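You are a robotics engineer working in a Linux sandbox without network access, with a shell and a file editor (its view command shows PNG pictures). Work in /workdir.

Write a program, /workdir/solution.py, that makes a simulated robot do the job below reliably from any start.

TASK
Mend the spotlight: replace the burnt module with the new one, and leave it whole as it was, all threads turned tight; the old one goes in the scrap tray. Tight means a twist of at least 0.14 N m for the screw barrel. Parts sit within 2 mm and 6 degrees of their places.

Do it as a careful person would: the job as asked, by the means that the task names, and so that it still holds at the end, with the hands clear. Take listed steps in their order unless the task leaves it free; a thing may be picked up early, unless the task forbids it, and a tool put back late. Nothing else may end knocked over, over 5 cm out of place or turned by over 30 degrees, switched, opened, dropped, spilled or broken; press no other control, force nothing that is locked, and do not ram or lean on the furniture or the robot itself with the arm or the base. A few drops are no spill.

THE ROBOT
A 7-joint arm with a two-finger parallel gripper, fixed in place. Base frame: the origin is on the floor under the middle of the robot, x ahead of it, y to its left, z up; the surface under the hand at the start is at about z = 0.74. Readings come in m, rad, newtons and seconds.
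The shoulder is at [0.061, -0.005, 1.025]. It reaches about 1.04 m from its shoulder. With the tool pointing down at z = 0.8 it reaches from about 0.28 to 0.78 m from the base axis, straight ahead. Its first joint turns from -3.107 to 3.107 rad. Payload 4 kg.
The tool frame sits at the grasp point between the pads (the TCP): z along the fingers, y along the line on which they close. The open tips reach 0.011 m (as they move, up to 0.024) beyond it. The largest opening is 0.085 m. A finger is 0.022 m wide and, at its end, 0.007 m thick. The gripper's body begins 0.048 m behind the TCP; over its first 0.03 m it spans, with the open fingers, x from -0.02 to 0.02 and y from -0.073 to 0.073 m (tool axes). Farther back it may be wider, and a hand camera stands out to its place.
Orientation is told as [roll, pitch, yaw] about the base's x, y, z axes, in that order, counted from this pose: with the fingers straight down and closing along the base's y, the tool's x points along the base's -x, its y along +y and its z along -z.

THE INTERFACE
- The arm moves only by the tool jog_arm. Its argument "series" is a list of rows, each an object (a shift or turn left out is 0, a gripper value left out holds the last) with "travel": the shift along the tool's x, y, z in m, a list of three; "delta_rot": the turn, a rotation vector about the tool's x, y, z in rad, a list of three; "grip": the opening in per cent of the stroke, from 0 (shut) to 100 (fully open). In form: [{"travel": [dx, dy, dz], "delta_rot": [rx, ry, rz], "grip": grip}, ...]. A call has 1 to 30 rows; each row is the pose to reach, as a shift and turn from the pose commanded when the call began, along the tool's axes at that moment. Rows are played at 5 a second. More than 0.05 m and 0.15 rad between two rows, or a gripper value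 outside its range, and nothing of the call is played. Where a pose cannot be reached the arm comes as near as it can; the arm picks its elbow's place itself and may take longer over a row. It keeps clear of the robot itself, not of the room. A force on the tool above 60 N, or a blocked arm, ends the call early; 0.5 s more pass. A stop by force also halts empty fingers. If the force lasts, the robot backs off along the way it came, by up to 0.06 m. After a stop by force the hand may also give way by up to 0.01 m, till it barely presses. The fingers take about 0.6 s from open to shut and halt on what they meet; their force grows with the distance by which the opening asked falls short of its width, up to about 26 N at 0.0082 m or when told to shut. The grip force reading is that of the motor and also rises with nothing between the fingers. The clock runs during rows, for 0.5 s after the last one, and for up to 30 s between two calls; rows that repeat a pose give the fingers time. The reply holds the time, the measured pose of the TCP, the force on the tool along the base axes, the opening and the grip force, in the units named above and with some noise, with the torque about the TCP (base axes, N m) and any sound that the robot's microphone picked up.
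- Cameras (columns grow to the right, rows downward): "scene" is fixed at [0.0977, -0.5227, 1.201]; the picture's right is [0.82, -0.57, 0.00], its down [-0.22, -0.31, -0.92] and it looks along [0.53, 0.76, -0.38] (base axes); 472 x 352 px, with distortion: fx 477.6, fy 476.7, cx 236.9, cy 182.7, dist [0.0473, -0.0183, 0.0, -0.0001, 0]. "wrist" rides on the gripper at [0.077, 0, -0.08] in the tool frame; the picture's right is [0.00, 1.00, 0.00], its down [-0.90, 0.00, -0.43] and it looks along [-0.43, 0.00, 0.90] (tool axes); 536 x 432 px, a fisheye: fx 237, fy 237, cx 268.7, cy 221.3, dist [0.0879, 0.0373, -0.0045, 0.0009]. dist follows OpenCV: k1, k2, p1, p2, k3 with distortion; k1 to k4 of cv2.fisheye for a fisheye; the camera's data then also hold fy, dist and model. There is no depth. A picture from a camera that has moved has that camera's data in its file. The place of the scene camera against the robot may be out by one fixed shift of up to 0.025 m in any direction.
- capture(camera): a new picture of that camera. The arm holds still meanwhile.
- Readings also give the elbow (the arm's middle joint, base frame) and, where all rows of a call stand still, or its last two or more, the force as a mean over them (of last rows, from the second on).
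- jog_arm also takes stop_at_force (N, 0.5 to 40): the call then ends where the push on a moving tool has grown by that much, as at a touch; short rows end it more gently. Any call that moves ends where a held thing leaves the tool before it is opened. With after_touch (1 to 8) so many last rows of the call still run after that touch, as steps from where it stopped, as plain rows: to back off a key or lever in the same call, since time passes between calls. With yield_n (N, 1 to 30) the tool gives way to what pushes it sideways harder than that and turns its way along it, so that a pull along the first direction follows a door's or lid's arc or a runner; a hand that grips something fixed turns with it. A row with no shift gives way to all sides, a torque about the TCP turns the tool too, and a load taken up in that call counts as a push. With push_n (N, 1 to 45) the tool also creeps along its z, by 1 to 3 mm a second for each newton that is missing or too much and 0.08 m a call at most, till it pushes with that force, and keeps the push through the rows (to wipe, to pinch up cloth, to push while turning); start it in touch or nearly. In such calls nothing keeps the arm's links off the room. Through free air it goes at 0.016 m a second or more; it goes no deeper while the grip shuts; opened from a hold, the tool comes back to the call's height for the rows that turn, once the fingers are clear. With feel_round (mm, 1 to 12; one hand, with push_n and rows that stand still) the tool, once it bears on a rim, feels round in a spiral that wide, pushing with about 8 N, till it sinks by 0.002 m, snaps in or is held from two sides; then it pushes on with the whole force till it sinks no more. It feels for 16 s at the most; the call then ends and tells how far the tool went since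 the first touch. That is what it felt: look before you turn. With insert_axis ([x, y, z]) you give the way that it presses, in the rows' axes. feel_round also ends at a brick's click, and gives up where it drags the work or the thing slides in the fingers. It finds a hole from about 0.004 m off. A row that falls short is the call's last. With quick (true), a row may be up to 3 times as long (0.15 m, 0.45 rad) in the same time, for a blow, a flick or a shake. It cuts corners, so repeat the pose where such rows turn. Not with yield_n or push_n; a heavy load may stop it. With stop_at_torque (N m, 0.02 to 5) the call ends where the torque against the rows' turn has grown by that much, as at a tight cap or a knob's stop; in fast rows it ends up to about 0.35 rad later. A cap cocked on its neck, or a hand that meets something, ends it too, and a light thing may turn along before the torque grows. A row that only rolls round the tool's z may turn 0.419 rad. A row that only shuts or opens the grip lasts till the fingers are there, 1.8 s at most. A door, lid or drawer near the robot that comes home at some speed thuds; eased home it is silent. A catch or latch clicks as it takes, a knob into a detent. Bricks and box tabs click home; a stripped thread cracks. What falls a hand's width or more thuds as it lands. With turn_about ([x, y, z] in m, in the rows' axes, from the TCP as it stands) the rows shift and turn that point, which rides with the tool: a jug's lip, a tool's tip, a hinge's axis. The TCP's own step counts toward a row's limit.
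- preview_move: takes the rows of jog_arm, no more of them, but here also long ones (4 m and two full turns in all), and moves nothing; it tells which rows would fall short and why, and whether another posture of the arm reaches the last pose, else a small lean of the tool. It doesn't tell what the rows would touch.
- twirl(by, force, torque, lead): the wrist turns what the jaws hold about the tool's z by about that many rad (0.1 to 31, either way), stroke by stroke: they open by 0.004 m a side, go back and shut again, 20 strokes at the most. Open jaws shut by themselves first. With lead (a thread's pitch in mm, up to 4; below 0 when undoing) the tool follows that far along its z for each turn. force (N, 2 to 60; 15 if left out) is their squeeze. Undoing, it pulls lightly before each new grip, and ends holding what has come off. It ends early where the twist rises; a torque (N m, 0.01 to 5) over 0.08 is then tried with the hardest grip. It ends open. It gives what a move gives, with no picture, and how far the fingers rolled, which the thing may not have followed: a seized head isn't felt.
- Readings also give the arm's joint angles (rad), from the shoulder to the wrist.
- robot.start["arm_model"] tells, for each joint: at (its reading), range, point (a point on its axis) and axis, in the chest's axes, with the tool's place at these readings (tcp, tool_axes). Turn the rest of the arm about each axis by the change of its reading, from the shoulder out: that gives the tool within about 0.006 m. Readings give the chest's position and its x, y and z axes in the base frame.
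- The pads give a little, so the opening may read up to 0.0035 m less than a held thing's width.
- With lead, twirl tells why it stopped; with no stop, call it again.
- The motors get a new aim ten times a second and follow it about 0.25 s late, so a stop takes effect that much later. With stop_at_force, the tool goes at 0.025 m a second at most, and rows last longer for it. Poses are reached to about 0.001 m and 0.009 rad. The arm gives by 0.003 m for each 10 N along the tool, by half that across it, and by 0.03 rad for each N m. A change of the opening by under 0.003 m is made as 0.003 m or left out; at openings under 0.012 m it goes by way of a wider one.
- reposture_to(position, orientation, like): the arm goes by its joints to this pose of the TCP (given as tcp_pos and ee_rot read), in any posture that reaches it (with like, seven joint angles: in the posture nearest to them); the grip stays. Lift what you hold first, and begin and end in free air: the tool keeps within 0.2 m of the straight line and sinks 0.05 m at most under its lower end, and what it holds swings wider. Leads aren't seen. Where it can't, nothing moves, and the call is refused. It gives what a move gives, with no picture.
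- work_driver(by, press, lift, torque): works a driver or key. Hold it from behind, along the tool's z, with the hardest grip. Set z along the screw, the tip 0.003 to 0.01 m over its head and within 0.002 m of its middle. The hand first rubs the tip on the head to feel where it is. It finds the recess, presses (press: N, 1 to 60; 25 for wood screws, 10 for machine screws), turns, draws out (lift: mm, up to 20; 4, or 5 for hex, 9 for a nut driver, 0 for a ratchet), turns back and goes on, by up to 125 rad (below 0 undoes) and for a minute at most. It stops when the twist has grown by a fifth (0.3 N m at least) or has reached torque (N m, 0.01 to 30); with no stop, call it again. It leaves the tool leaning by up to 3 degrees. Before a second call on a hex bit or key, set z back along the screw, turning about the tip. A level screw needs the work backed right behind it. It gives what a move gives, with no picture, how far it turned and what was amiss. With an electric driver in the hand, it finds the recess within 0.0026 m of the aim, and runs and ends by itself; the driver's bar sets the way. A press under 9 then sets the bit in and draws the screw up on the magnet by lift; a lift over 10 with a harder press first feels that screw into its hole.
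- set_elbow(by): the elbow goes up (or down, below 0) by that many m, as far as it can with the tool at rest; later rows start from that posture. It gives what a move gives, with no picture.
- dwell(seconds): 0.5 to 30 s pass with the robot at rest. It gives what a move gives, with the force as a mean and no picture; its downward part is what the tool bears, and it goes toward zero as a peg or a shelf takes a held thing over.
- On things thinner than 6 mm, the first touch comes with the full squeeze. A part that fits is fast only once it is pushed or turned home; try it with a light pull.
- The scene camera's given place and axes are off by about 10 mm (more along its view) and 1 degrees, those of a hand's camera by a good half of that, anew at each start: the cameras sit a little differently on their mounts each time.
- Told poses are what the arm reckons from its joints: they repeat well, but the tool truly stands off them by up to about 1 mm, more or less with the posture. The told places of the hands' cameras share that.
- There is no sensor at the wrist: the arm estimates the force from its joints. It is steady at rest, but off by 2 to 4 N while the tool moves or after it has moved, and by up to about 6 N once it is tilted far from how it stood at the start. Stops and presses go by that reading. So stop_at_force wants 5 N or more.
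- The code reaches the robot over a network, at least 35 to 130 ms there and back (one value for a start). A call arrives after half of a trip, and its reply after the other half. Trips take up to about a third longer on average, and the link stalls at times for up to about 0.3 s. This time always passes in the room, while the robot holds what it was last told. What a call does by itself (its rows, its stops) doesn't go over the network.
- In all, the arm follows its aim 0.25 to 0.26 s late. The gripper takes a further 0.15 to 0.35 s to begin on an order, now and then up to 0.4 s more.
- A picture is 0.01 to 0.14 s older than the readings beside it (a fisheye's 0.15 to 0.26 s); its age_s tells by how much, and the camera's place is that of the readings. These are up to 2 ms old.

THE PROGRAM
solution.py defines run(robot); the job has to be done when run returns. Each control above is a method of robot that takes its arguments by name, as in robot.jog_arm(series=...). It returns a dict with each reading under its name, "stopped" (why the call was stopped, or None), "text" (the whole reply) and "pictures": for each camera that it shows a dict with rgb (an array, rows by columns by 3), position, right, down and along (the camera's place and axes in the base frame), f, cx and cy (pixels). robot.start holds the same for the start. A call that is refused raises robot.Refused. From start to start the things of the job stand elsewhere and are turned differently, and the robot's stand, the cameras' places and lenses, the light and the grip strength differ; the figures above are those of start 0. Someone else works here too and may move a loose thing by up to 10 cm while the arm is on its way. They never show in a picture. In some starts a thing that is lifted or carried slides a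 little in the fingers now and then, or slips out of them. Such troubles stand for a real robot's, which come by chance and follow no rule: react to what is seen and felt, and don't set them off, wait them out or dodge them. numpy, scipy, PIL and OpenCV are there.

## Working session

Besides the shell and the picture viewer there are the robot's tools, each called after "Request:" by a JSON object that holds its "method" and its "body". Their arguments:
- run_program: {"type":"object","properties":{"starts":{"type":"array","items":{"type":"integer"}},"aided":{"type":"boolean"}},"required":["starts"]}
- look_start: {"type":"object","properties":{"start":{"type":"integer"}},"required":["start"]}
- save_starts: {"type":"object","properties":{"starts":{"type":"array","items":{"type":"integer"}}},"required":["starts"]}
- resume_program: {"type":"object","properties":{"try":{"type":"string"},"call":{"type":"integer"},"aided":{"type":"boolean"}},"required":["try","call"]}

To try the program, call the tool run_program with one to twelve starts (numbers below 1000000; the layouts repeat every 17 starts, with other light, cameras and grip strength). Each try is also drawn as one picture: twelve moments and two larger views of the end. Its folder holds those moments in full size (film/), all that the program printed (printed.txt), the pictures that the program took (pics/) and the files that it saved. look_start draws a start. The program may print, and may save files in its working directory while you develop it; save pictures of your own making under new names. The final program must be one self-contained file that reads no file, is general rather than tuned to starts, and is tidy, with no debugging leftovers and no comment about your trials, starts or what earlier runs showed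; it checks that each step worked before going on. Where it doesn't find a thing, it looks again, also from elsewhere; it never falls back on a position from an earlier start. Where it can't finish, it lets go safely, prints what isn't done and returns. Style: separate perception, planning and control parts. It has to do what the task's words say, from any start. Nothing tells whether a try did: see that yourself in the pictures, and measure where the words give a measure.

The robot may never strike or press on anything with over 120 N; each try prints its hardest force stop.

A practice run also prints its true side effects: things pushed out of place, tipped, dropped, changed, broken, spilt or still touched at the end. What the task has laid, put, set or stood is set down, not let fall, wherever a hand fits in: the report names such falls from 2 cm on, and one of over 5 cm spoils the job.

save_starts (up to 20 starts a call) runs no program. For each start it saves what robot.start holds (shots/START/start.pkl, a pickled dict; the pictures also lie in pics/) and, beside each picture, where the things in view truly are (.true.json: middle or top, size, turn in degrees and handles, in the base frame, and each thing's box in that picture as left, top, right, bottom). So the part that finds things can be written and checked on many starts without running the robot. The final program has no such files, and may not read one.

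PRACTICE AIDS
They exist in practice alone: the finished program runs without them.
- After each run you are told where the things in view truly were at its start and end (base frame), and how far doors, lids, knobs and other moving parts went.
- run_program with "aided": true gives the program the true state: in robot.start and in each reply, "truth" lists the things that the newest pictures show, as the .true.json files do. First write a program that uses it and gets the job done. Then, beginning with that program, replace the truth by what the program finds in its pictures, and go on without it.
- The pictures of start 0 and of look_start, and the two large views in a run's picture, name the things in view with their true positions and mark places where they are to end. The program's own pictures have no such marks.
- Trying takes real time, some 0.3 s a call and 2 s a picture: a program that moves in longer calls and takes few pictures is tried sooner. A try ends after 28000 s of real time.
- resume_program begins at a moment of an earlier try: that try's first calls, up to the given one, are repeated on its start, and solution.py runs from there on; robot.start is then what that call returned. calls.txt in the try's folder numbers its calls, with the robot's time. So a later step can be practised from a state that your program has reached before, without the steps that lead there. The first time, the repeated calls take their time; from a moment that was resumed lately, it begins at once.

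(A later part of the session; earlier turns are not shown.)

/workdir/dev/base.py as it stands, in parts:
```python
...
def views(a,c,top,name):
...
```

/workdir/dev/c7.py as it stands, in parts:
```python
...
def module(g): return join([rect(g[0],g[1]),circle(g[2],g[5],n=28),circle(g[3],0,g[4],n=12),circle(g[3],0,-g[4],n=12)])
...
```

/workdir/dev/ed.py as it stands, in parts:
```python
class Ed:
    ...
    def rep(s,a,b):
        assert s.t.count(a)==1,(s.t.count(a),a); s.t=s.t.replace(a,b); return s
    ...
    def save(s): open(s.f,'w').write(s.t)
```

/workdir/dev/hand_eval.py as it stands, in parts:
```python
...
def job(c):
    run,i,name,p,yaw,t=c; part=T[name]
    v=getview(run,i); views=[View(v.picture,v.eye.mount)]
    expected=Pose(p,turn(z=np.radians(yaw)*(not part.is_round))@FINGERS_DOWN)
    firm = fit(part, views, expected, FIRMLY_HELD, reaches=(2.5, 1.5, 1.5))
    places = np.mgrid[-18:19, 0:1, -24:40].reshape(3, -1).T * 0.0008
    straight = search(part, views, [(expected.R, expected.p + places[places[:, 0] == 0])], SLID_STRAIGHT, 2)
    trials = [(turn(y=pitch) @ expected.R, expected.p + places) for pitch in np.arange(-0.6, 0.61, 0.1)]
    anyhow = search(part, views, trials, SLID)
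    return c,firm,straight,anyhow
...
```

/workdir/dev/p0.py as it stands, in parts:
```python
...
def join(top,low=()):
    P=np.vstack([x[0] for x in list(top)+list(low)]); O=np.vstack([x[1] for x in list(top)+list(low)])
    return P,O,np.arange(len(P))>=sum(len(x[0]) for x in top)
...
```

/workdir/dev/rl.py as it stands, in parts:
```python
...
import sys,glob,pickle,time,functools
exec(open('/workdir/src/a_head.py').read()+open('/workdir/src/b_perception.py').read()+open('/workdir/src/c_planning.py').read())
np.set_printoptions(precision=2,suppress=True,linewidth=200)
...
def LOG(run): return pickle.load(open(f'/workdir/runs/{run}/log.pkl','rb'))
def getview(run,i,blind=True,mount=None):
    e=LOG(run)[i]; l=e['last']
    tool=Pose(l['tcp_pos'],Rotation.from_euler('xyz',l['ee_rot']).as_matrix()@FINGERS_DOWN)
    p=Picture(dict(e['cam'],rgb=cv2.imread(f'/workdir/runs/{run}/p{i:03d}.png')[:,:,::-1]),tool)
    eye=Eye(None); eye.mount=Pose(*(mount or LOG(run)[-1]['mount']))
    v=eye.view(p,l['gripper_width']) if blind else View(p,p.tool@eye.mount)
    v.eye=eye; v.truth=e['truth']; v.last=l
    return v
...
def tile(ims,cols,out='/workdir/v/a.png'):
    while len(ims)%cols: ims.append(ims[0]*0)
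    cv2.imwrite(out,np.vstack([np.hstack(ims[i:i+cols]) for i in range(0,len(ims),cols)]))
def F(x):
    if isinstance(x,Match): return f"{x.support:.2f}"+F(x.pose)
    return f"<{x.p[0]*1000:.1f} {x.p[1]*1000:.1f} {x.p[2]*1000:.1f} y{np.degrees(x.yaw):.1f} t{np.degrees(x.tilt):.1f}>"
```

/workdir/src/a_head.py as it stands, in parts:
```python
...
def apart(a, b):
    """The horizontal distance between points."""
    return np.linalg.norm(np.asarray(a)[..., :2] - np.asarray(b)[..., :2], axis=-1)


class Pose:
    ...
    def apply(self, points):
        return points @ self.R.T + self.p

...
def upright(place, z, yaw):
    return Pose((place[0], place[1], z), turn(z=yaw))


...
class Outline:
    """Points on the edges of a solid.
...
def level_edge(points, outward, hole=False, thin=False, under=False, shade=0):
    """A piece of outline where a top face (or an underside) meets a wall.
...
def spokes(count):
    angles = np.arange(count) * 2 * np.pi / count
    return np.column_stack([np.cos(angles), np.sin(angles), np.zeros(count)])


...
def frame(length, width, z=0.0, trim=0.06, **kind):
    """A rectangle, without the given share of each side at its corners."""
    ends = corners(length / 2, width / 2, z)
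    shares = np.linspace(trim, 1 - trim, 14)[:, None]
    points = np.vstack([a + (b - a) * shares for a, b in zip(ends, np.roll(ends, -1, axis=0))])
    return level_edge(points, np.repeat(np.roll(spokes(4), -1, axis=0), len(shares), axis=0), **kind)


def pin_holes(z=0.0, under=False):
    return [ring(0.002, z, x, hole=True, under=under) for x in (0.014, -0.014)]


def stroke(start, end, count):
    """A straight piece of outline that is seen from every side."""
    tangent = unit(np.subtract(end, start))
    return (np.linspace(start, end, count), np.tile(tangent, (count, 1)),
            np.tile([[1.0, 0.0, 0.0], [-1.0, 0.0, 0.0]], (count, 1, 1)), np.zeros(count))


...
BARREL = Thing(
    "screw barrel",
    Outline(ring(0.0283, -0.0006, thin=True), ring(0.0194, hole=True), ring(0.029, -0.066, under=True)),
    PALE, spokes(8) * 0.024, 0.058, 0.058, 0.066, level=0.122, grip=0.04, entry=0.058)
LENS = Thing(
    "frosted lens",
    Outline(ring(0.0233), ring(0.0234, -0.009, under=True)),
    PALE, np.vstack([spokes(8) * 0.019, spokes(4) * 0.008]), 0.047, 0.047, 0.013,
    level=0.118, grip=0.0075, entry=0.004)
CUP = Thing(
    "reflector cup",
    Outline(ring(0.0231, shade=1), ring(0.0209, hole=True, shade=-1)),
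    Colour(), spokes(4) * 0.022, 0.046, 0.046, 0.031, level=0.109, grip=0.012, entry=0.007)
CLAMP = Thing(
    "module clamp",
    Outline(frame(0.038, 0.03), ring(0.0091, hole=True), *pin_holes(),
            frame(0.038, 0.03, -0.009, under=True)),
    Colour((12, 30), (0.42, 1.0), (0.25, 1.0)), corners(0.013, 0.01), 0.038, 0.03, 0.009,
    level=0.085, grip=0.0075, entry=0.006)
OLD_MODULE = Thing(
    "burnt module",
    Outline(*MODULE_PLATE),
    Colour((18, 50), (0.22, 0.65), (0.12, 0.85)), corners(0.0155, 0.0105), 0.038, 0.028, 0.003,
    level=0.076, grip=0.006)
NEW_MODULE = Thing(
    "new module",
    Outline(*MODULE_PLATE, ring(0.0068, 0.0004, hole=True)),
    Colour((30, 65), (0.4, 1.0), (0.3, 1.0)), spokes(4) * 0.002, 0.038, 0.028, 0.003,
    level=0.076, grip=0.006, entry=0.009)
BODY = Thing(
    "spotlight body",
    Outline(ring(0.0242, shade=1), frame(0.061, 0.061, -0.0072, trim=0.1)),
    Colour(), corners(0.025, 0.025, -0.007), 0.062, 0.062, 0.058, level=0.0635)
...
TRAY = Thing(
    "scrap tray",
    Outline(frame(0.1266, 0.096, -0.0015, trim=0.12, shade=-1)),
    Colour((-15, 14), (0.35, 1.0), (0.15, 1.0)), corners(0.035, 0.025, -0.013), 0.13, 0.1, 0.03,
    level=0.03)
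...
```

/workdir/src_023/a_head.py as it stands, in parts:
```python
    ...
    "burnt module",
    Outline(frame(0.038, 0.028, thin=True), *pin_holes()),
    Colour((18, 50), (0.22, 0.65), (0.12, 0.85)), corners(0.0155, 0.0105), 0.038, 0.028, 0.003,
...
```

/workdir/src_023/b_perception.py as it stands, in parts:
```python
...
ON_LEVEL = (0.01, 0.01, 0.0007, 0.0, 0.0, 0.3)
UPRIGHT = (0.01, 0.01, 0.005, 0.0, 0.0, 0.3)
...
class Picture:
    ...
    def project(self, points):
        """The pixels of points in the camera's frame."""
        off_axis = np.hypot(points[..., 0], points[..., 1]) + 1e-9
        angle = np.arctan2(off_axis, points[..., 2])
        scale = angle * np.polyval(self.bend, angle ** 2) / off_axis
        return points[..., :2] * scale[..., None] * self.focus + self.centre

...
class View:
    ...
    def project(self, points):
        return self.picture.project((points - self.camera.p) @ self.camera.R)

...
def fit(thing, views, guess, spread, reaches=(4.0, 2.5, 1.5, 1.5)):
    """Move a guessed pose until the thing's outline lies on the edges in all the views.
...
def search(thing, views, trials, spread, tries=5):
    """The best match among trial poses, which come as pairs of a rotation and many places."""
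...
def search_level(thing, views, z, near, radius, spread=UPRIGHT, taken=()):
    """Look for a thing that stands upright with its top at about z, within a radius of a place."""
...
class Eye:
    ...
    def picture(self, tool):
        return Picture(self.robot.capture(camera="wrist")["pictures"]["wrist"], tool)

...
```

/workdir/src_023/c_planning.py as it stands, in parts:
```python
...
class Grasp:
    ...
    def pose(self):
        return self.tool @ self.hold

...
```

```bash
cd /workdir && cat > dev/sight_eval.py <<'E'
"""Replay the logged searches and fits of one thing: python3 dev/sight_eval.py name ['python patch']"""
exec(open('/workdir/dev/rl.py').read())
import re,multiprocessing as mp,dataclasses
from dataclasses import replace
cv2.setNumThreads(1)
SP=UPRIGHT
if len(sys.argv)>2: exec(sys.argv[2])
T={t.name:t for t in (BARREL,LENS,CUP,CLAMP,OLD_MODULE,NEW_MODULE,TRAY,BODY)}
cases=[]
PO=r'<(\S+) (\S+) (\S+) y(\S+) t(\S+)>'
def pp(s):
    m=re.search(PO,s); return upright([float(m[1])/1000,float(m[2])/1000],float(m[3])/1000,np.radians(float(m[4])))
for f in sorted(glob.glob('/workdir/runs/02[0234]_*/log.txt')):
    run=f.split('/')[-2]
    for l in open(f):
        m=re.search(r'= search_level (.*?) \((v.*?)\) (\S+) [\[(](.*?)[\])] (\S+) .*-> (.*)',l)
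        if m and m[1].endswith(sys.argv[1]):
            cases.append(('s'+m[5],run,m[1],[int(x[1:]) for x in m[2].split()],float(m[3]),[float(x) for x in m[4].split()],float(m[5]),m[6]))
        m=re.search(r'  fit (.*?) \((v.*?)\) (<.*?>) -> (.*)',l)
        if m and m[1].endswith(sys.argv[1]):
            cases.append(('fit',run,m[1],[int(x[1:]) for x in m[2].split()],m[3],None,None,m[4]))
if len(sys.argv)>3: cases=[c for c in cases if c[0] in sys.argv[3].split(',')]
def job(c):
    kind,run,name,ids,z,near,radius,old=c; th=T[name]; views=[getview(run,i,mount=LOG(run)[i]['mount']) for i in ids]
    if kind=='fit': m=fit(th,views,pp(z),UPRIGHT,reaches=(6.0,4.0,2.5,1.5,1.5)) if th is not TRAY else fit(th,views,pp(z),ON_LEVEL)
    else: m=search_level(th,views,z,near,radius,ON_LEVEL if radius<0.03 else SP)
    t=(views[0].truth or {}).get({'new module':'module'}.get(name,name)); t=t and (t.get('centre') or t.get('top'))
    return c,m,t
with mp.Pool() as P: R=P.map(job,cases)
for kind in sorted({c[0] for c in cases}):
    r=[x for x in R if x[0][0]==kind]
    d=np.array([x[1].pose.p-pp(x[0][-1]).p for x in r if x[1].support>0.6])*1000
    print(kind,len(r),np.percentile([x[1].support for x in r],[0,5,25,50]),'vs old',np.median(d,0),np.abs(d).max(0))
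    e=np.array([(x[1].pose.p-x[2])[:2] for x in r if x[1].support>0.6 and x[2]])*1000
    if len(e): print('   vs truth',e.mean(0),e.std(0),np.abs(e).max(0))
    if kind=='s0.4500':
        for run in sorted({x[0][1] for x in r}): print('   ',run,' '.join(f"{x[1].support:.2f}"+(f"({apart(x[1].pose.p,x[2])*1000:.0f})" if x[2] else '') for x in r if x[0][1]==run))
    else:
        for c,m,t in sorted(r,key=lambda x:x[1].support)[:3]: print('   ',c[1],c[3],F(m),'old',c[-1])
E
export OMP_NUM_THREADS=1 OPENBLAS_NUM_THREADS=1; python3 dev/sight_eval.py "burnt module"; echo; python3 dev/sight_eval.py "burnt module" "OLD_MODULE=replace(OLD_MODULE,outline=Outline(*MODULE_PLATE[:2]))"; echo;  python3 dev/sight_eval.py "new module" "" fit,s0.0200,s0.0080
```

```text
fit 38 [0.49 0.5  0.55 0.74] vs old [-0.    0.02  0.18] [0.05 0.1  0.64]
   vs truth [ 0.1  -0.16] [0.54 0.68] [0.94 1.66]
    024_start133 [42, 43] 0.49<742.8 81.3 818.3 y-90.3 t0.0> old 0.76<742.8 81.1 816.9 y-90.3 t0.0>
    022_start112 [40, 41] 0.50<592.8 181.2 818.3 y-90.1 t0.0> old 0.80<592.8 180.9 816.0 y-90.0 t0.0>
    024_start136 [46, 47] 0.50<642.5 129.4 816.8 y-88.7 t0.0> old 0.70<642.5 129.3 815.1 y-88.7 t0.0>
s0.0200 38 [0.72 0.74 0.79 0.81] vs old [-0.  0.  0.] [0.05 0.05 0.08]
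   vs truth [ 0.11 -0.11] [0.61 0.58] [1.29 1.71]
    024_start136 [46] 0.72<642.5 129.4 816.5 y-88.7 t0.0> old 0.72<642.5 129.4 816.5 y-88.7 t0.0>
    022_start117 [44] 0.74<693.2 230.8 816.7 y-91.0 t0.0> old 0.74<693.2 230.8 816.8 y-91.0 t0.0>
    024_start126 [44] 0.74<692.0 230.8 816.0 y-90.4 t0.0> old 0.74<692.0 230.8 816.1 y-90.4 t0.0>
s0.0600 50 [0.82 0.86 0.93 0.94] vs old [-0.01  0.    0.  ] [0.06 0.05 0.09]
   vs truth [-0.17  0.08] [0.5  0.62] [1.34 1.49]
    024_start126 [97] 0.82<660.1 15.9 745.7 y-89.1 t0.0> old 0.82<660.1 15.9 745.7 y-89.1 t0.0>
    024_start137 [99] 0.84<640.9 -238.9 745.5 y-89.9 t0.0> old 0.84<640.9 -238.9 745.5 y-89.9 t0.0>
    024_start131 [106] 0.86<666.0 -39.5 744.2 y-89.7 t0.0> old 0.89<666.0 -39.5 744.3 y-89.7 t0.0>

fit 38 [0.59 0.6  0.66 0.68] vs old [0.03 0.21 1.77] [0.14 0.34 2.28]
   vs truth [0.11 0.04] [0.61 0.61] [1.23 1.9 ]
    020_start100 [44, 45] 0.59<692.0 230.3 817.3 y-91.2 t0.0> old 0.73<692.1 230.0 815.2 y-91.4 t0.0>
    024_start136 [46, 47] 0.59<642.5 129.5 816.9 y-88.6 t0.0> old 0.70<642.5 129.3 815.1 y-88.7 t0.0>
    020_start111 [42, 43] 0.61<692.7 80.2 817.6 y-90.0 t0.0> old 0.74<692.8 80.0 815.9 y-90.2 t0.0>
s0.0200 38 [0.8  0.86 0.89 0.9 ] vs old [ 0.    0.01 -0.02] [0.07 0.06 0.11]
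   vs truth [ 0.11 -0.1 ] [0.61 0.57] [1.25 1.7 ]
    020_start111 [42] 0.80<692.8 80.0 816.7 y-89.9 t0.0> old 0.76<692.8 80.0 816.8 y-90.0 t0.0>
    024_start126 [44] 0.86<692.0 230.7 816.0 y-90.2 t0.0> old 0.74<692.0 230.8 816.1 y-90.4 t0.0>
    024_start129 [42] 0.86<591.5 179.7 815.7 y-90.6 t0.0> old 0.82<591.5 179.7 815.7 y-90.5 t0.0>
s0.0600 50 [0.91 0.92 0.95 0.98] vs old [-0.02 -0.   -0.29] [0.14 0.1  0.51]
   vs truth [-0.19  0.06] [0.5  0.62] [1.38 1.46]
    024_start126 [97] 0.91<660.2 16.0 746.1 y-89.2 t0.0> old 0.82<660.1 15.9 745.7 y-89.1 t0.0>
    024_start131 [106] 0.91<666.0 -39.6 743.8 y-89.7 t0.0> old 0.89<666.0 -39.5 744.3 y-89.7 t0.0>
    024_start137 [99] 0.91<640.8 -238.9 745.4 y-89.9 t0.0> old 0.84<640.9 -238.9 745.5 y-89.9 t0.0>

fit 37 [0.85 0.86 0.86 0.88] vs old [ 0.01 -0.    0.02] [0.05 0.05 0.12]
   vs truth [-0.16  0.26] [0.55 0.69] [1.31 2.23]
    022_start119 [52, 53] 0.85<602.6 329.2 759.8 y-90.0 t0.0> old 0.99<602.6 329.2 759.8 y-90.0 t0.0>
    020_start101 [49, 50] 0.86<651.6 381.0 761.1 y-90.1 t0.0> old 1.00<651.6 381.0 761.1 y-90.1 t0.0>
    020_start104 [49, 50] 0.86<552.0 280.6 760.7 y-90.1 t0.0> old 1.00<552.0 280.6 760.7 y-90.0 t0.0>
s0.0080 37 [0.7  0.72 0.74 0.78] vs old [-0.05 -0.32 -0.26] [0.32 1.61 1.41]
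   vs truth [-0.08  0.01] [0.41 0.89] [0.76 3.01]
    020_start106 [56] 0.70<642.5 129.6 815.9 y-90.5 t0.0> old 0.84<642.8 130.6 816.7 y-91.1 t0.0>
    022_start117 [60] 0.71<692.6 229.8 816.2 y-90.5 t0.0> old 0.84<692.8 230.5 816.8 y-90.8 t0.0>
    024_start134 [60] 0.72<691.8 230.1 815.3 y-90.1 t0.0> old 0.84<691.9 230.5 815.7 y-90.4 t0.0>
s0.0200 37 [1. 1. 1. 1.] vs old [-0.    0.01  0.  ] [0.05 0.05 0.07]
   vs truth [-0.16  0.32] [0.57 0.69] [1.34 2.09]
    020_start100 [53] 1.00<652.1 431.0 761.2 y-90.1 t0.0> old 1.00<652.1 431.0 761.2 y-90.1 t0.0>
    020_start101 [49] 1.00<651.6 381.2 763.2 y-90.1 t0.0> old 1.00<651.6 381.2 763.2 y-90.1 t0.0>
    020_start102 [49] 1.00<602.3 330.2 760.1 y-90.3 t0.0> old 1.00<602.3 330.2 760.1 y-90.3 t0.0>
```

```bash
cd /workdir && export OMP_NUM_THREADS=1 OPENBLAS_NUM_THREADS=1; for t in 0.0008 0.0012 0.0016 0.002 0.0024; do echo == $t; P="pl=[frame(0.038, 0.028, thin=True), frame(0.038, 0.028, -$t, under=True)];OLD_MODULE=replace(OLD_MODULE,outline=Outline(*pl));NEW_MODULE=replace(NEW_MODULE,outline=Outline(*pl,*pin_holes(),ring(0.0068, 0.0004, hole=True)))"; python3 dev/sight_eval.py "burnt module" "$P" fit | head -1;  python3 dev/sight_eval.py "new module" "$P" fit,s0.0080 | grep -v old.0; done
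```

```text
== 0.0008
fit 38 [0.68 0.68 0.79 0.88] vs old [0.   0.1  0.71] [0.11 0.16 1.05]
fit 37 [0.86 0.9  0.98 1.  ] vs old [0.01 0.   0.19] [0.05 0.07 0.32]
   vs truth [-0.16  0.27] [0.55 0.7 ] [1.31 2.24]
    022_start112 [49, 50] 0.86<552.2 381.1 761.6 y-90.0 t0.0> old 1.00<552.2 381.0 761.4 y-90.0 t0.0>
    022_start115 [51, 52] 0.90<651.8 380.3 761.0 y-89.7 t0.0> old 1.00<651.8 380.3 760.8 y-89.7 t0.0>
s0.0080 37 [0.79 0.82 0.83 0.86] vs old [-0.07 -0.49 -0.41] [0.16 0.93 0.78]
   vs truth [-0.09 -0.15] [0.41 0.65] [0.74 1.93]
== 0.0012
fit 38 [0.68 0.68 0.72 0.83] vs old [0.01 0.12 0.91] [0.12 0.19 1.28]
fit 37 [0.86 0.86 0.87 0.94] vs old [0.01 0.   0.14] [0.05 0.06 0.33]
   vs truth [-0.16  0.27] [0.55 0.69] [1.32 2.22]
    020_start101 [49, 50] 0.86<651.6 381.0 761.2 y-90.1 t0.0> old 1.00<651.6 381.0 761.1 y-90.1 t0.0>
    022_start112 [49, 50] 0.86<552.2 381.1 761.5 y-90.0 t0.0> old 1.00<552.2 381.0 761.4 y-90.0 t0.0>
s0.0080 37 [0.77 0.8  0.82 0.83] vs old [-0.1  -0.64 -0.54] [0.29 1.23 1.05]
   vs truth [-0.12 -0.32] [0.41 0.67] [0.75 2.12]
== 0.0016
fit 38 [0.64 0.66 0.71 0.73] vs old [0.01 0.14 1.09] [0.12 0.22 1.49]
fit 37 [0.84 0.86 0.86 0.87] vs old [0.01 0.   0.09] [0.05 0.06 0.28]
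   vs truth [-0.16  0.26] [0.55 0.69] [1.32 2.22]
    020_start101 [49, 50] 0.86<651.6 381.0 761.2 y-90.1 t0.0> old 1.00<651.6 381.0 761.1 y-90.1 t0.0>
    020_start102 [49, 50] 0.86<602.3 330.2 760.5 y-90.1 t0.0> old 1.00<602.3 330.2 760.4 y-90.1 t0.0>
s0.0080 37 [0.77 0.78 0.81 0.83] vs old [-0.12 -0.72 -0.65] [0.23 1.33 1.08]
   vs truth [-0.13 -0.38] [0.4  0.74] [0.76 2.37]
== 0.002
fit 38 [0.64 0.64 0.68 0.7 ] vs old [0.02 0.17 1.3 ] [0.13 0.25 1.72]
fit 37 [0.84 0.86 0.86 0.87] vs old [ 0.01 -0.    0.05] [0.05 0.05 0.2 ]
   vs truth [-0.16  0.26] [0.55 0.69] [1.32 2.23]
    023_start119 [51, 52] 0.85<602.6 329.2 759.8 y-90.0 t0.0> old 1.00<602.6 329.2 759.6 y-90.0 t0.0>
    020_start101 [49, 50] 0.86<651.6 381.0 761.2 y-90.1 t0.0> old 1.00<651.6 381.0 761.1 y-90.1 t0.0>
s0.0080 37 [0.68 0.73 0.79 0.81] vs old [-0.12 -0.76 -0.66] [0.31 1.52 1.22]
   vs truth [-0.14 -0.39] [0.4  0.79] [0.75 2.58]
== 0.0024
fit 38 [0.61 0.64 0.67 0.7 ] vs old [0.02 0.19 1.48] [0.13 0.28 1.93]
fit 37 [0.84 0.86 0.86 0.88] vs old [ 0.01 -0.    0.04] [0.05 0.05 0.11]
   vs truth [-0.16  0.26] [0.55 0.69] [1.31 2.23]
    022_start117 [53, 54] 0.85<652.9 430.7 761.0 y-90.1 t0.0> old 1.00<652.9 430.7 761.0 y-90.1 t0.0>
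    020_start101 [49, 50] 0.86<651.6 381.0 761.1 y-90.1 t0.0> old 1.00<651.6 381.0 761.1 y-90.1 t0.0>
s0.0080 37 [0.69 0.71 0.75 0.79] vs old [-0.08 -0.6  -0.53] [0.36 1.6  1.28]
   vs truth [-0.13 -0.28] [0.41 0.88] [0.76 2.74]
```

```bash
cd /workdir && export OMP_NUM_THREADS=1 OPENBLAS_NUM_THREADS=1; cp src_023/a_head.py src/a_head.py; python3 dev/sight_eval.py "burnt module" "OLD_MODULE=replace(OLD_MODULE,outline=Outline(frame(0.038, 0.028, thin=True)))"; cat > dev/t1.py <<'E'
exec(open('/workdir/dev/rl.py').read())
# rectified mean picture of the burnt module from above
import re
ims=[]
for f in sorted(glob.glob('/workdir/runs/024_*/log.txt'))[:12]:
    run=f.split('/')[-2]
    for l in open(f):
        m=re.search(r'search_level burnt module \(v(\d+)\) .* 0.0200 .*-> \S+<(\S+) (\S+) (\S+) y(\S+)',l)
        if m:
            v=getview(run,int(m[1])); pose=upright([float(m[2])/1000,float(m[3])/1000],float(m[4])/1000,np.radians(float(m[5])))
            g=np.mgrid[-24:24:0.125,-24:24:0.125]/1000; px=v.project(pose.apply(np.dstack([g[1],-g[0],0*g[0]])))
            ims.append((cv2.remap(v.picture.image,px.astype(np.float32),None,cv2.INTER_CUBIC)[...,::-1]*1.5).clip(0,255).astype(np.uint8))
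tile(ims,4)
E
python3 dev/t1.py
```

```text
fit 38 [0.8  0.83 0.86 0.88] vs old [ 0.   -0.   -0.07] [0.1  0.08 0.35]
   vs truth [ 0.11 -0.17] [0.61 0.55] [1.24 1.56]
    020_start111 [42, 43] 0.80<692.8 80.0 815.9 y-90.0 t0.0> old 0.74<692.8 80.0 815.9 y-90.2 t0.0>
    020_start104 [40, 41] 0.83<592.4 79.7 815.6 y-90.4 t0.0> old 0.67<592.4 79.7 815.9 y-90.4 t0.0>
    020_start107 [40, 41] 0.83<642.3 180.6 815.3 y-90.4 t0.0> old 0.76<642.3 180.6 815.3 y-90.4 t0.0>
s0.0200 38 [0.8  0.86 0.89 0.9 ] vs old [ 0.    0.01 -0.02] [0.07 0.06 0.11]
   vs truth [ 0.11 -0.1 ] [0.61 0.57] [1.25 1.7 ]
    020_start111 [42] 0.80<692.8 80.0 816.7 y-89.9 t0.0> old 0.76<692.8 80.0 816.8 y-90.0 t0.0>
    024_start126 [44] 0.86<692.0 230.7 816.0 y-90.2 t0.0> old 0.74<692.0 230.8 816.1 y-90.4 t0.0>
    024_start129 [42] 0.86<591.5 179.7 815.7 y-90.6 t0.0> old 0.82<591.5 179.7 815.7 y-90.5 t0.0>
s0.0600 50 [0.91 0.92 0.95 0.98] vs old [-0.02 -0.   -0.29] [0.14 0.1  0.51]
   vs truth [-0.19  0.06] [0.5  0.62] [1.38 1.46]
    024_start126 [97] 0.91<660.2 16.0 746.1 y-89.2 t0.0> old 0.82<660.1 15.9 745.7 y-89.1 t0.0>
    024_start131 [106] 0.91<666.0 -39.6 743.8 y-89.7 t0.0> old 0.89<666.0 -39.5 744.3 y-89.7 t0.0>
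    024_start137 [99] 0.91<640.8 -238.9 745.4 y-89.9 t0.0> old 0.84<640.9 -238.9 745.5 y-89.9 t0.0>
```

View /workdir/v/a.png

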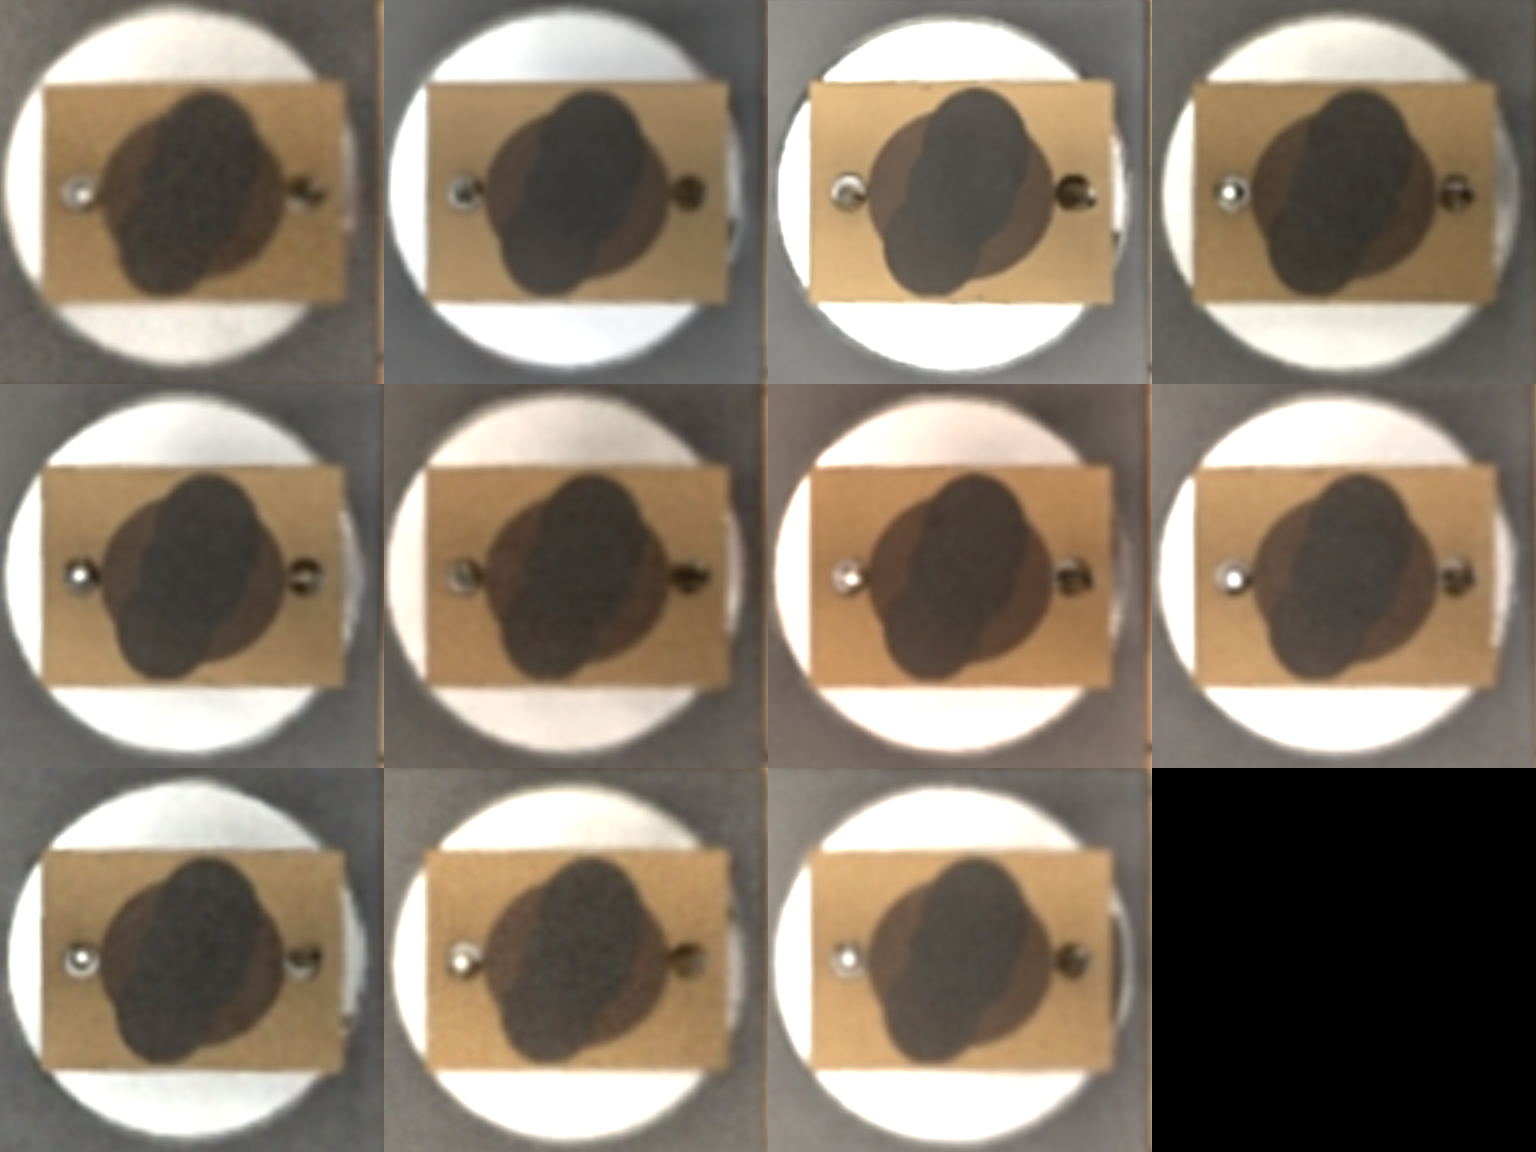

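```bash
cd /workdir && export OMP_NUM_THREADS=1 OPENBLAS_NUM_THREADS=1; python3 - <<'E'
import sys; sys.path.insert(0,'/workdir/dev')
from ed import Ed
Ed('a_head.py').rep('Outline(frame(0.038, 0.028, thin=True), *pin_holes()),','Outline(frame(0.038, 0.028, thin=True), scorch_mark()),').rep('''def stroke(start''','''def scorch_mark():
    """The two ends of the dark patch on the burnt module."""
    outward = spokes(60)[np.abs(spokes(60)[:, 0]) > 0.9]
    return level_edge(outward * 0.0115, outward, hole=True, shade=-1)


def stroke(start''').save()
Ed('b_perception.py').rep('np.arange(-0.6, 0.61, 0.1)','np.arange(-0.3, 0.31, 0.1)').save()
E
sed -i 's/-0.6, 0.61/-0.3, 0.31/; s/>170:/>178.5:/' dev/hand_eval.py;  python3 dev/sight_eval.py "burnt module"; python3 dev/hand_eval.py ""
```

```text
fit 38 [0.72 0.76 0.78 0.8 ] vs old [-0.    0.02  0.26] [0.08 0.07 0.61]
   vs truth [ 0.1  -0.14] [0.61 0.56] [1.25 1.62]
    020_start104 [40, 41] 0.72<592.4 79.7 815.8 y-90.4 t0.0> old 0.67<592.4 79.7 815.9 y-90.4 t0.0>
    020_start100 [44, 45] 0.73<692.0 230.1 815.6 y-91.3 t0.0> old 0.73<692.1 230.0 815.2 y-91.4 t0.0>
    020_start107 [40, 41] 0.77<642.3 180.7 815.6 y-90.4 t0.0> old 0.76<642.3 180.6 815.3 y-90.4 t0.0>
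s0.0200 38 [0.78 0.83 0.85 0.86] vs old [-0.01 -0.    0.01] [0.07 0.08 0.09]
   vs truth [ 0.1  -0.11] [0.61 0.57] [1.26 1.68]
    020_start111 [42] 0.78<692.8 80.0 816.7 y-89.9 t0.0> old 0.76<692.8 80.0 816.8 y-90.0 t0.0>
    024_start136 [46] 0.81<642.5 129.4 816.5 y-88.7 t0.0> old 0.72<642.5 129.4 816.5 y-88.7 t0.0>
    020_start103 [42] 0.84<741.3 30.9 816.2 y-90.6 t0.0> old 0.80<741.3 30.9 816.2 y-90.6 t0.0>
s0.0600 50 [0.84 0.88 0.91 0.92] vs old [-0.03  0.01 -0.32] [0.15 0.07 0.65]
   vs truth [-0.2   0.08] [0.49 0.62] [1.38 1.48]
    024_start126 [97] 0.84<660.1 16.0 745.7 y-89.2 t0.0> old 0.82<660.1 15.9 745.7 y-89.1 t0.0>
    024_start137 [99] 0.86<640.8 -238.9 745.2 y-89.9 t0.0> old 0.84<640.9 -238.9 745.5 y-89.9 t0.0>
    022_start117 [52] 0.88<603.2 50.8 746.2 y-90.0 t0.0> old 0.91<603.3 50.8 746.5 y-89.9 t0.0>
screw barrel 433 [0.15 0.78 0.83 0.86] mean shift [-0.09 -0.01  0.1 ]
   020_start110 99 [-0.0002, 0.0002, -0.0325] 179.7 0.58<-0.7 0.3 -33.4 y0.0 t179.8> 0.59<-0.4 0.3 -33.6 y-0.0 t179.8> 0.64<-3.3 0.2 -32.8 y0.0 t177.7>
   020_start108 116 [-0.0004, -0.0, -0.0245] 179.6 0.77<-0.3 -0.0 -24.5 y-0.0 t179.6> 0.78<-0.4 -0.0 -24.6 y0.0 t179.4> 0.82<-0.5 -0.0 -24.5 y0.0 t179.2>
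   020_start104 89 [-0.0007, -0.0001, -0.0207] 179.5 0.85<-1.0 -0.1 -20.4 y0.0 t179.8> 0.86<-0.9 -0.1 -20.5 y0.0 t179.7> 0.90<-2.0 -0.1 -19.6 y0.0 t179.4>
   024_start136 19 [-0.0, 0.0, -0.023600000000000003] 179.3 0.84<-0.3 0.1 -23.5 y-0.0 t179.8> 0.80<-0.1 0.1 -23.6 y-0.0 t179.4> 0.87<-1.4 0.1 -22.9 y0.0 t179.8>
   024_start129 95 [0.0001, -0.0002, -0.0207] 179.8 0.78<0.2 -0.2 -20.7 y-0.0 t179.8> 0.78<0.1 -0.2 -20.7 y-0.0 t179.7> 0.81<-0.1 -0.2 -20.4 y0.0 t179.4>
   024_start136 17 [-0.0, 0.0, -0.023600000000000003] 179.3 0.83<-0.3 0.0 -23.5 y-0.0 t179.8> 0.82<-0.2 0.0 -23.6 y0.0 t179.6> 0.86<-0.7 0.0 -23.3 y0.0 t179.4>
frosted lens 370 [0.68 0.8  0.88 0.93] mean shift [-0.05 -0.02  0.12]
   024_start132 79 [0.0001, -0.0001, 0.0148] 179.9 0.72<0.0 -0.1 14.8 y-0.0 t179.9> 0.72<0.0 -0.1 14.8 y-0.0 t179.8> 0.81<-0.6 -0.1 15.7 y0.0 t179.1>
   024_start130 78 [0.0002, 0.0, 0.0145] 179.9 0.95<0.3 -0.1 14.9 y0.0 t179.9> 0.95<0.1 -0.1 15.1 y0.0 t179.9> 1.00<-0.3 -0.1 15.7 y0.0 t179.6>
   020_start100 88 [-0.0005, -0.0001, 0.0148] 179.9 0.78<-0.8 -0.2 15.0 y0.0 t180.0> 0.78<-0.7 -0.2 15.0 y0.0 t179.9> 0.83<-2.1 -0.1 16.6 y-0.0 t179.7>
   024_start126 82 [-0.0002, -0.0001, 0.015099999999999999] 180.0 0.85<-0.3 -0.0 15.1 y-0.0 t180.0> 0.85<-0.3 -0.0 15.0 y-0.0 t180.0> 0.90<-0.8 -0.1 15.7 y0.0 t179.6>
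   024_start132 82 [0.0001, -0.0001, 0.0148] 179.9 0.83<-0.0 -0.1 14.8 y-0.0 t179.8> 0.83<0.0 -0.1 14.8 y-0.0 t179.8> 0.88<-0.7 -0.1 15.8 y0.1 t179.1>
   022_start123 20 [0.0005, -0.0002, 0.0144] 179.7 0.92<0.4 -0.1 14.6 y-0.0 t179.9> 0.92<0.4 -0.1 14.6 y-0.0 t179.9> 0.96<-0.3 -0.0 15.5 y0.0 t179.4>
reflector cup 398 [0.15 0.84 0.88 0.89] mean shift [-0.06 -0.01  0.02]
   020_start110 27 [0.0003, -0.0, 0.0095] 179.9 0.91<0.2 -0.0 9.3 y-0.0 t180.0> 0.91<0.3 0.0 9.2 y-0.0 t180.0> 0.95<-0.2 -0.0 9.8 y0.0 t179.7>
   024_start127 76 [-0.0001, -0.0, 0.010199999999999999] 179.9 0.88<-0.2 -0.0 10.3 y0.0 t179.9> 0.88<-0.2 -0.0 10.3 y0.0 t179.9> 0.91<-0.8 -0.0 11.1 y-0.0 t179.9>
   020_start102 28 [-0.0003, -0.0, 0.0095] 179.9 0.84<-0.3 0.0 9.6 y0.0 t179.9> 0.84<-0.4 0.0 9.6 y0.0 t179.9> 0.87<-0.7 -0.0 10.0 y-0.0 t179.9>
   020_start110 29 [0.0002, -0.0, 0.009300000000000001] 179.9 0.88<0.2 -0.0 9.3 y-0.0 t179.9> 0.87<0.2 -0.0 9.3 y-0.0 t179.9> 0.90<-0.1 -0.0 9.7 y0.0 t179.6>
   020_start111 73 [0.0006, -0.0, 0.009800000000000001] 179.9 0.95<0.6 -0.1 9.8 y-0.0 t179.9> 0.95<0.6 -0.1 9.9 y-0.0 t179.9> 0.98<0.3 -0.0 10.2 y0.0 t179.7>
   022_start115 31 [0.0004, -0.0001, 0.009800000000000001] 179.8 0.88<0.4 -0.1 9.9 y0.0 t179.9> 0.88<0.4 -0.1 9.9 y0.0 t179.9> 0.91<0.3 -0.1 10.0 y0.0 t179.8>
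module clamp 421 [0.16 0.89 0.93 0.95] mean shift [-0.1  -0.03  0.1 ]
   024_start134 68 [0.0007, -0.0001, 0.016] 180.0 0.85<0.7 -0.1 15.8 y0.1 t179.9> 0.85<0.8 -0.1 15.8 y0.1 t179.8> 0.91<0.1 -0.1 16.7 y0.1 t178.7>
   023_start125 65 [0.0001, -0.0, 0.0162] 180.0 0.84<0.2 -0.0 16.0 y0.1 t180.0> 0.85<0.2 -0.0 16.0 y0.1 t179.9> 0.90<0.2 -0.0 16.0 y0.1 t179.6>
   020_start106 63 [0.0003, -0.0001, 0.0174] 179.9 0.90<0.7 -0.1 18.5 y0.2 t179.9> 0.90<0.2 -0.1 19.1 y0.2 t179.9> 0.96<0.1 -0.1 19.2 y0.2 t179.6>
   022_start122 62 [0.0003, 0.0, 0.0177] 179.8 0.94<0.1 -0.1 17.2 y0.2 t179.9> 0.95<0.3 -0.1 17.0 y0.2 t179.8> 1.00<-0.6 -0.1 18.0 y0.1 t179.0>
   023_start125 37 [-0.0002, -0.0001, 0.0157] 179.8 0.84<-0.2 -0.1 15.7 y0.0 t179.9> 0.84<-0.2 -0.1 15.7 y0.0 t179.7> 0.89<-0.5 -0.1 16.2 y0.1 t179.0>
   024_start127 69 [-0.0001, -0.0001, 0.0161] 179.8 0.82<-0.1 -0.2 16.1 y-0.1 t180.0> 0.82<-0.1 -0.2 16.1 y-0.1 t180.0> 0.87<0.6 -0.2 15.3 y-0.1 t179.5>
burnt module 190 [0.62 0.7  0.77 0.81] mean shift [-0.24 -0.06 -0.04]
   022_start119 48 [-0.0004, -0.0002, 0.0173] 179.8 0.73<-0.6 -0.2 17.3 y0.3 t179.9> 0.73<-0.5 -0.2 17.2 y0.3 t179.9> 0.83<-1.7 -0.1 18.8 y0.3 t178.7>
   024_start128 49 [0.0, -0.0001, 0.0181] 179.9 0.78<-0.1 -0.2 18.2 y0.3 t179.9> 0.78<-0.1 -0.2 18.2 y0.3 t179.8> 0.88<-1.8 -0.1 20.0 y0.2 t178.4>
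   024_start132 46 [-0.0004, -0.0001, 0.0184] 179.8 0.82<-0.6 -0.2 18.4 y0.2 t180.0> 0.82<-0.5 -0.2 18.3 y0.2 t179.9> 0.92<-2.0 -0.2 20.2 y0.1 t178.4>
   022_start112 42 [-0.0004, -0.0, 0.0179] 179.9 0.70<-0.6 -0.2 17.9 y0.1 t180.0> 0.70<-0.5 -0.2 17.8 y0.1 t180.0> 0.78<-3.2 -0.1 21.0 y0.2 t179.0>
   022_start122 48 [-0.0001, -0.0002, 0.0177] 179.8 0.75<-0.3 -0.2 17.8 y-0.2 t180.0> 0.75<-0.2 -0.2 17.7 y-0.2 t179.9> 0.83<-2.3 -0.2 20.3 y-0.3 t178.5>
   024_start126 48 [-0.0007, -0.0001, 0.0178] 179.9 0.73<-1.0 -0.2 17.8 y0.3 t180.0> 0.72<-0.9 -0.2 17.6 y0.4 t179.9> 0.82<-2.6 -0.2 19.6 y0.1 t179.9>
new module 160 [0.73 0.8  0.85 0.89] mean shift [-0.14 -0.02  0.04]
   024_start129 54 [0.0005, -0.0001, 0.0174] 179.9 0.75<0.3 -0.1 17.3 y-0.2 t179.9> 0.78<0.4 -0.1 17.3 y-0.2 t179.8> 0.97<-0.7 -0.1 19.2 y-0.1 t177.2>
   022_start116 58 [-0.0003, -0.0001, 0.0175] 179.8 0.81<-0.4 -0.1 17.6 y-0.1 t179.9> 0.81<-0.4 -0.1 17.6 y-0.1 t179.9> 0.96<-1.6 -0.2 19.4 y-0.3 t178.1>
   024_start129 57 [0.0005, -0.0001, 0.0174] 179.9 0.73<0.5 -0.1 17.3 y-0.1 t179.9> 0.73<0.5 -0.1 17.4 y-0.1 t179.7> 0.88<-0.4 -0.1 19.0 y-0.0 t177.2>
   024_start129 56 [0.0005, -0.0001, 0.0174] 179.9 0.83<0.4 -0.1 17.3 y-0.1 t179.9> 0.83<0.5 -0.1 17.3 y-0.1 t179.8> 0.98<-0.9 -0.1 19.5 y-0.1 t177.3>
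   022_start123 52 [0.0001, -0.0, 0.0179] 179.9 0.81<-0.1 -0.1 18.0 y-0.5 t179.9> 0.81<-0.1 -0.1 17.9 y-0.5 t179.8> 0.94<-1.4 0.0 20.0 y-0.4 t177.5>
   022_start123 53 [0.0001, -0.0, 0.0179] 179.9 0.83<-0.0 -0.1 17.9 y-0.5 t179.9> 0.84<0.0 -0.1 17.9 y-0.5 t179.8> 0.98<-1.4 0.0 19.9 y-0.3 t177.5>
```

```bash
cd /workdir && export OMP_NUM_THREADS=1 OPENBLAS_NUM_THREADS=1; sed -i 's/^T={t.name/if len(sys.argv)>2: exec(sys.argv[2])\nT={t.name/; s/^cv2.setNumThreads(1)/cv2.setNumThreads(1)\nfrom dataclasses import replace/' dev/hand_eval.py; python3 dev/hand_eval.py "burnt module" "OLD_MODULE=replace(OLD_MODULE,outline=Outline(frame(0.038, 0.028, thin=True)))"; python3 dev/hand_eval.py "burnt module" "OLD_MODULE=replace(OLD_MODULE,outline=Outline(frame(0.0377, 0.0276, thin=True),scorch_mark()))";  python3 dev/sight_eval.py "burnt module" "OLD_MODULE=replace(OLD_MODULE,outline=Outline(frame(0.0377, 0.0276, thin=True),scorch_mark()))"; python3 dev/hand_eval.py "new module" "NEW_MODULE=replace(NEW_MODULE,outline=Outline(frame(0.0377, 0.0276, thin=True), ring(0.0068, 0.0004, hole=True), *pin_holes()))"
```

```text
burnt module 190 [0.62 0.71 0.76 0.81] mean shift [-0.19 -0.05  0.05]
   020_start107 45 [-0.0007, -0.0002, 0.0173] 180.0 0.79<-0.9 -0.2 17.3 y-0.1 t180.0> 0.79<-0.8 -0.2 17.2 y-0.1 t180.0> 0.90<-1.4 -0.2 19.2 y-0.0 t176.3>
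   024_start126 48 [-0.0007, -0.0001, 0.0178] 179.9 0.71<-0.8 -0.2 17.9 y0.3 t180.0> 0.69<-0.8 -0.2 17.9 y0.3 t180.0> 0.83<-6.1 -0.2 20.2 y0.0 t171.9>
   024_start133 45 [0.0002, -0.0002, 0.018699999999999998] 179.9 0.74<0.0 -0.2 18.9 y0.6 t180.0> 0.74<0.1 -0.2 18.9 y0.6 t180.0> 0.86<-3.0 -0.1 21.8 y0.3 t178.8>
   020_start102 42 [0.0001, 0.0, 0.0175] 179.8 0.79<-0.4 -0.1 17.3 y0.1 t180.0> 0.79<-0.1 -0.1 17.0 y0.1 t179.9> 0.88<-3.2 -0.0 20.0 y0.0 t179.0>
   020_start106 42 [0.0, -0.0, 0.0179] 179.7 0.74<-0.2 -0.1 18.0 y0.1 t180.0> 0.74<-0.1 -0.1 17.8 y0.2 t180.0> 0.83<-2.1 -0.1 19.9 y0.1 t179.7>
   020_start107 44 [-0.0007, -0.0002, 0.0173] 180.0 0.69<-0.8 -0.3 17.5 y0.2 t180.0> 0.71<-0.8 -0.3 17.5 y0.2 t180.0> 0.81<-2.4 -0.2 19.4 y0.1 t179.7>
burnt module 190 [0.62 0.73 0.78 0.82] mean shift [-0.17 -0.01 -0.17]
   024_start126 49 [-0.0007, -0.0001, 0.0178] 179.9 0.73<-0.9 -0.1 17.6 y0.4 t180.0> 0.73<-0.8 -0.1 17.4 y0.4 t180.0> 0.80<-1.6 -0.2 18.4 y0.3 t179.8>
   022_start113 43 [0.0008, -0.0002, 0.016300000000000002] 180.0 0.82<0.7 -0.2 16.2 y-0.2 t180.0> 0.80<0.8 -0.2 16.0 y-0.2 t179.9> 0.88<-0.1 -0.1 17.2 y-0.1 t179.5>
   024_start126 48 [-0.0007, -0.0001, 0.0178] 179.9 0.75<-1.0 -0.1 17.7 y0.1 t180.0> 0.75<-0.8 -0.1 17.6 y0.1 t179.9> 0.82<-1.9 -0.1 18.7 y0.0 t179.5>
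   020_start110 48 [-0.0004, -0.0002, 0.0181] 179.9 0.85<-0.6 -0.1 17.9 y0.3 t180.0> 0.85<-0.5 -0.1 17.8 y0.3 t180.0> 0.90<-1.5 -0.1 19.1 y0.2 t179.2>
   022_start119 42 [-0.0001, -0.0, 0.0176] 179.9 0.70<-0.4 -0.2 17.1 y0.1 t180.0> 0.70<-0.1 -0.2 16.7 y0.1 t179.9> 0.75<-1.1 -0.1 18.0 y0.3 t178.9>
   022_start119 48 [-0.0004, -0.0002, 0.0173] 179.8 0.78<-0.5 -0.2 17.1 y0.3 t179.9> 0.78<-0.4 -0.2 17.0 y0.3 t179.9> 0.83<-1.1 -0.1 18.0 y0.4 t178.8>
fit 38 [0.72 0.75 0.78 0.8 ] vs old [-0.01  0.09  0.82] [0.11 0.14 1.13]
   vs truth [ 0.1  -0.09] [0.61 0.57] [1.24 1.7 ]
    020_start100 [44, 45] 0.72<692.0 230.1 816.2 y-91.3 t0.0> old 0.73<692.1 230.0 815.2 y-91.4 t0.0>
    020_start104 [40, 41] 0.75<592.4 79.8 816.4 y-90.4 t0.0> old 0.67<592.4 79.7 815.9 y-90.4 t0.0>
    024_start126 [44, 45] 0.75<692.0 230.7 815.8 y-90.3 t0.0> old 0.74<691.9 230.7 814.9 y-90.4 t0.0>
s0.0200 38 [0.81 0.82 0.85 0.87] vs old [-0.01  0.03  0.38] [0.07 0.1  0.45]
   vs truth [ 0.1  -0.08] [0.61 0.58] [1.25 1.73]
    020_start111 [42] 0.81<692.8 80.1 817.1 y-89.9 t0.0> old 0.76<692.8 80.0 816.8 y-90.0 t0.0>
    024_start136 [46] 0.81<642.5 129.4 816.9 y-88.7 t0.0> old 0.72<642.5 129.4 816.5 y-88.7 t0.0>
    020_start104 [40] 0.82<592.4 79.8 816.6 y-90.4 t0.0> old 0.79<592.4 79.7 816.2 y-90.4 t0.0>
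s0.0600 50 [0.84 0.86 0.91 0.92] vs old [-0.04  0.12  1.17] [0.16 0.19 1.76]
   vs truth [-0.21  0.18] [0.49 0.64] [1.4  1.63]
    024_start126 [97] 0.84<660.2 16.1 747.4 y-89.1 t0.0> old 0.82<660.1 15.9 745.7 y-89.1 t0.0>
    024_start127 [99] 0.86<753.3 -114.3 747.5 y-89.7 t0.0> old 0.90<753.4 -114.4 746.1 y-89.9 t0.0>
    024_start134 [97] 0.86<603.1 47.9 746.4 y-89.8 t0.0> old 0.93<603.2 47.8 745.2 y-90.1 t0.0>
new module 160 [0.8  0.85 0.91 0.94] mean shift [-0.06 -0.02 -0.07]
   023_start119 57 [-0.0003, -0.0001, 0.017] 179.9 0.83<-0.1 -0.1 16.8 y-0.1 t179.9> 0.83<-0.2 -0.1 16.9 y-0.1 t179.8> 0.92<-0.1 -0.1 17.0 y-0.1 t178.4>
   022_start123 55 [0.0001, -0.0, 0.0179] 179.9 0.80<0.1 -0.0 17.9 y-0.3 t179.9> 0.81<0.1 -0.0 18.0 y-0.3 t179.8> 0.89<-0.5 0.0 18.8 y-0.3 t177.9>
   023_start125 54 [-0.0001, -0.0, 0.0172] 179.9 0.93<-0.1 -0.1 17.0 y-0.1 t179.9> 0.93<-0.1 -0.1 17.0 y-0.1 t179.8> 1.00<-0.2 -0.0 17.4 y0.0 t178.3>
   023_start119 55 [-0.0003, -0.0001, 0.017] 179.9 0.93<-0.2 -0.1 16.8 y-0.3 t179.9> 0.93<-0.2 -0.1 16.8 y-0.3 t179.8> 0.99<-0.1 -0.1 16.9 y-0.3 t178.7>
   022_start116 55 [-0.0001, 0.0, 0.0178] 179.9 0.91<-0.3 -0.1 17.4 y-0.0 t179.9> 0.92<-0.1 -0.1 17.3 y-0.0 t179.9> 0.98<-0.5 -0.1 17.8 y-0.0 t179.1>
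   022_start119 55 [-0.0, -0.0001, 0.018] 179.9 0.92<-0.0 -0.1 17.9 y-0.3 t180.0> 0.92<-0.0 -0.1 17.8 y-0.3 t179.9> 0.97<-0.1 -0.1 18.0 y-0.3 t179.6>
```

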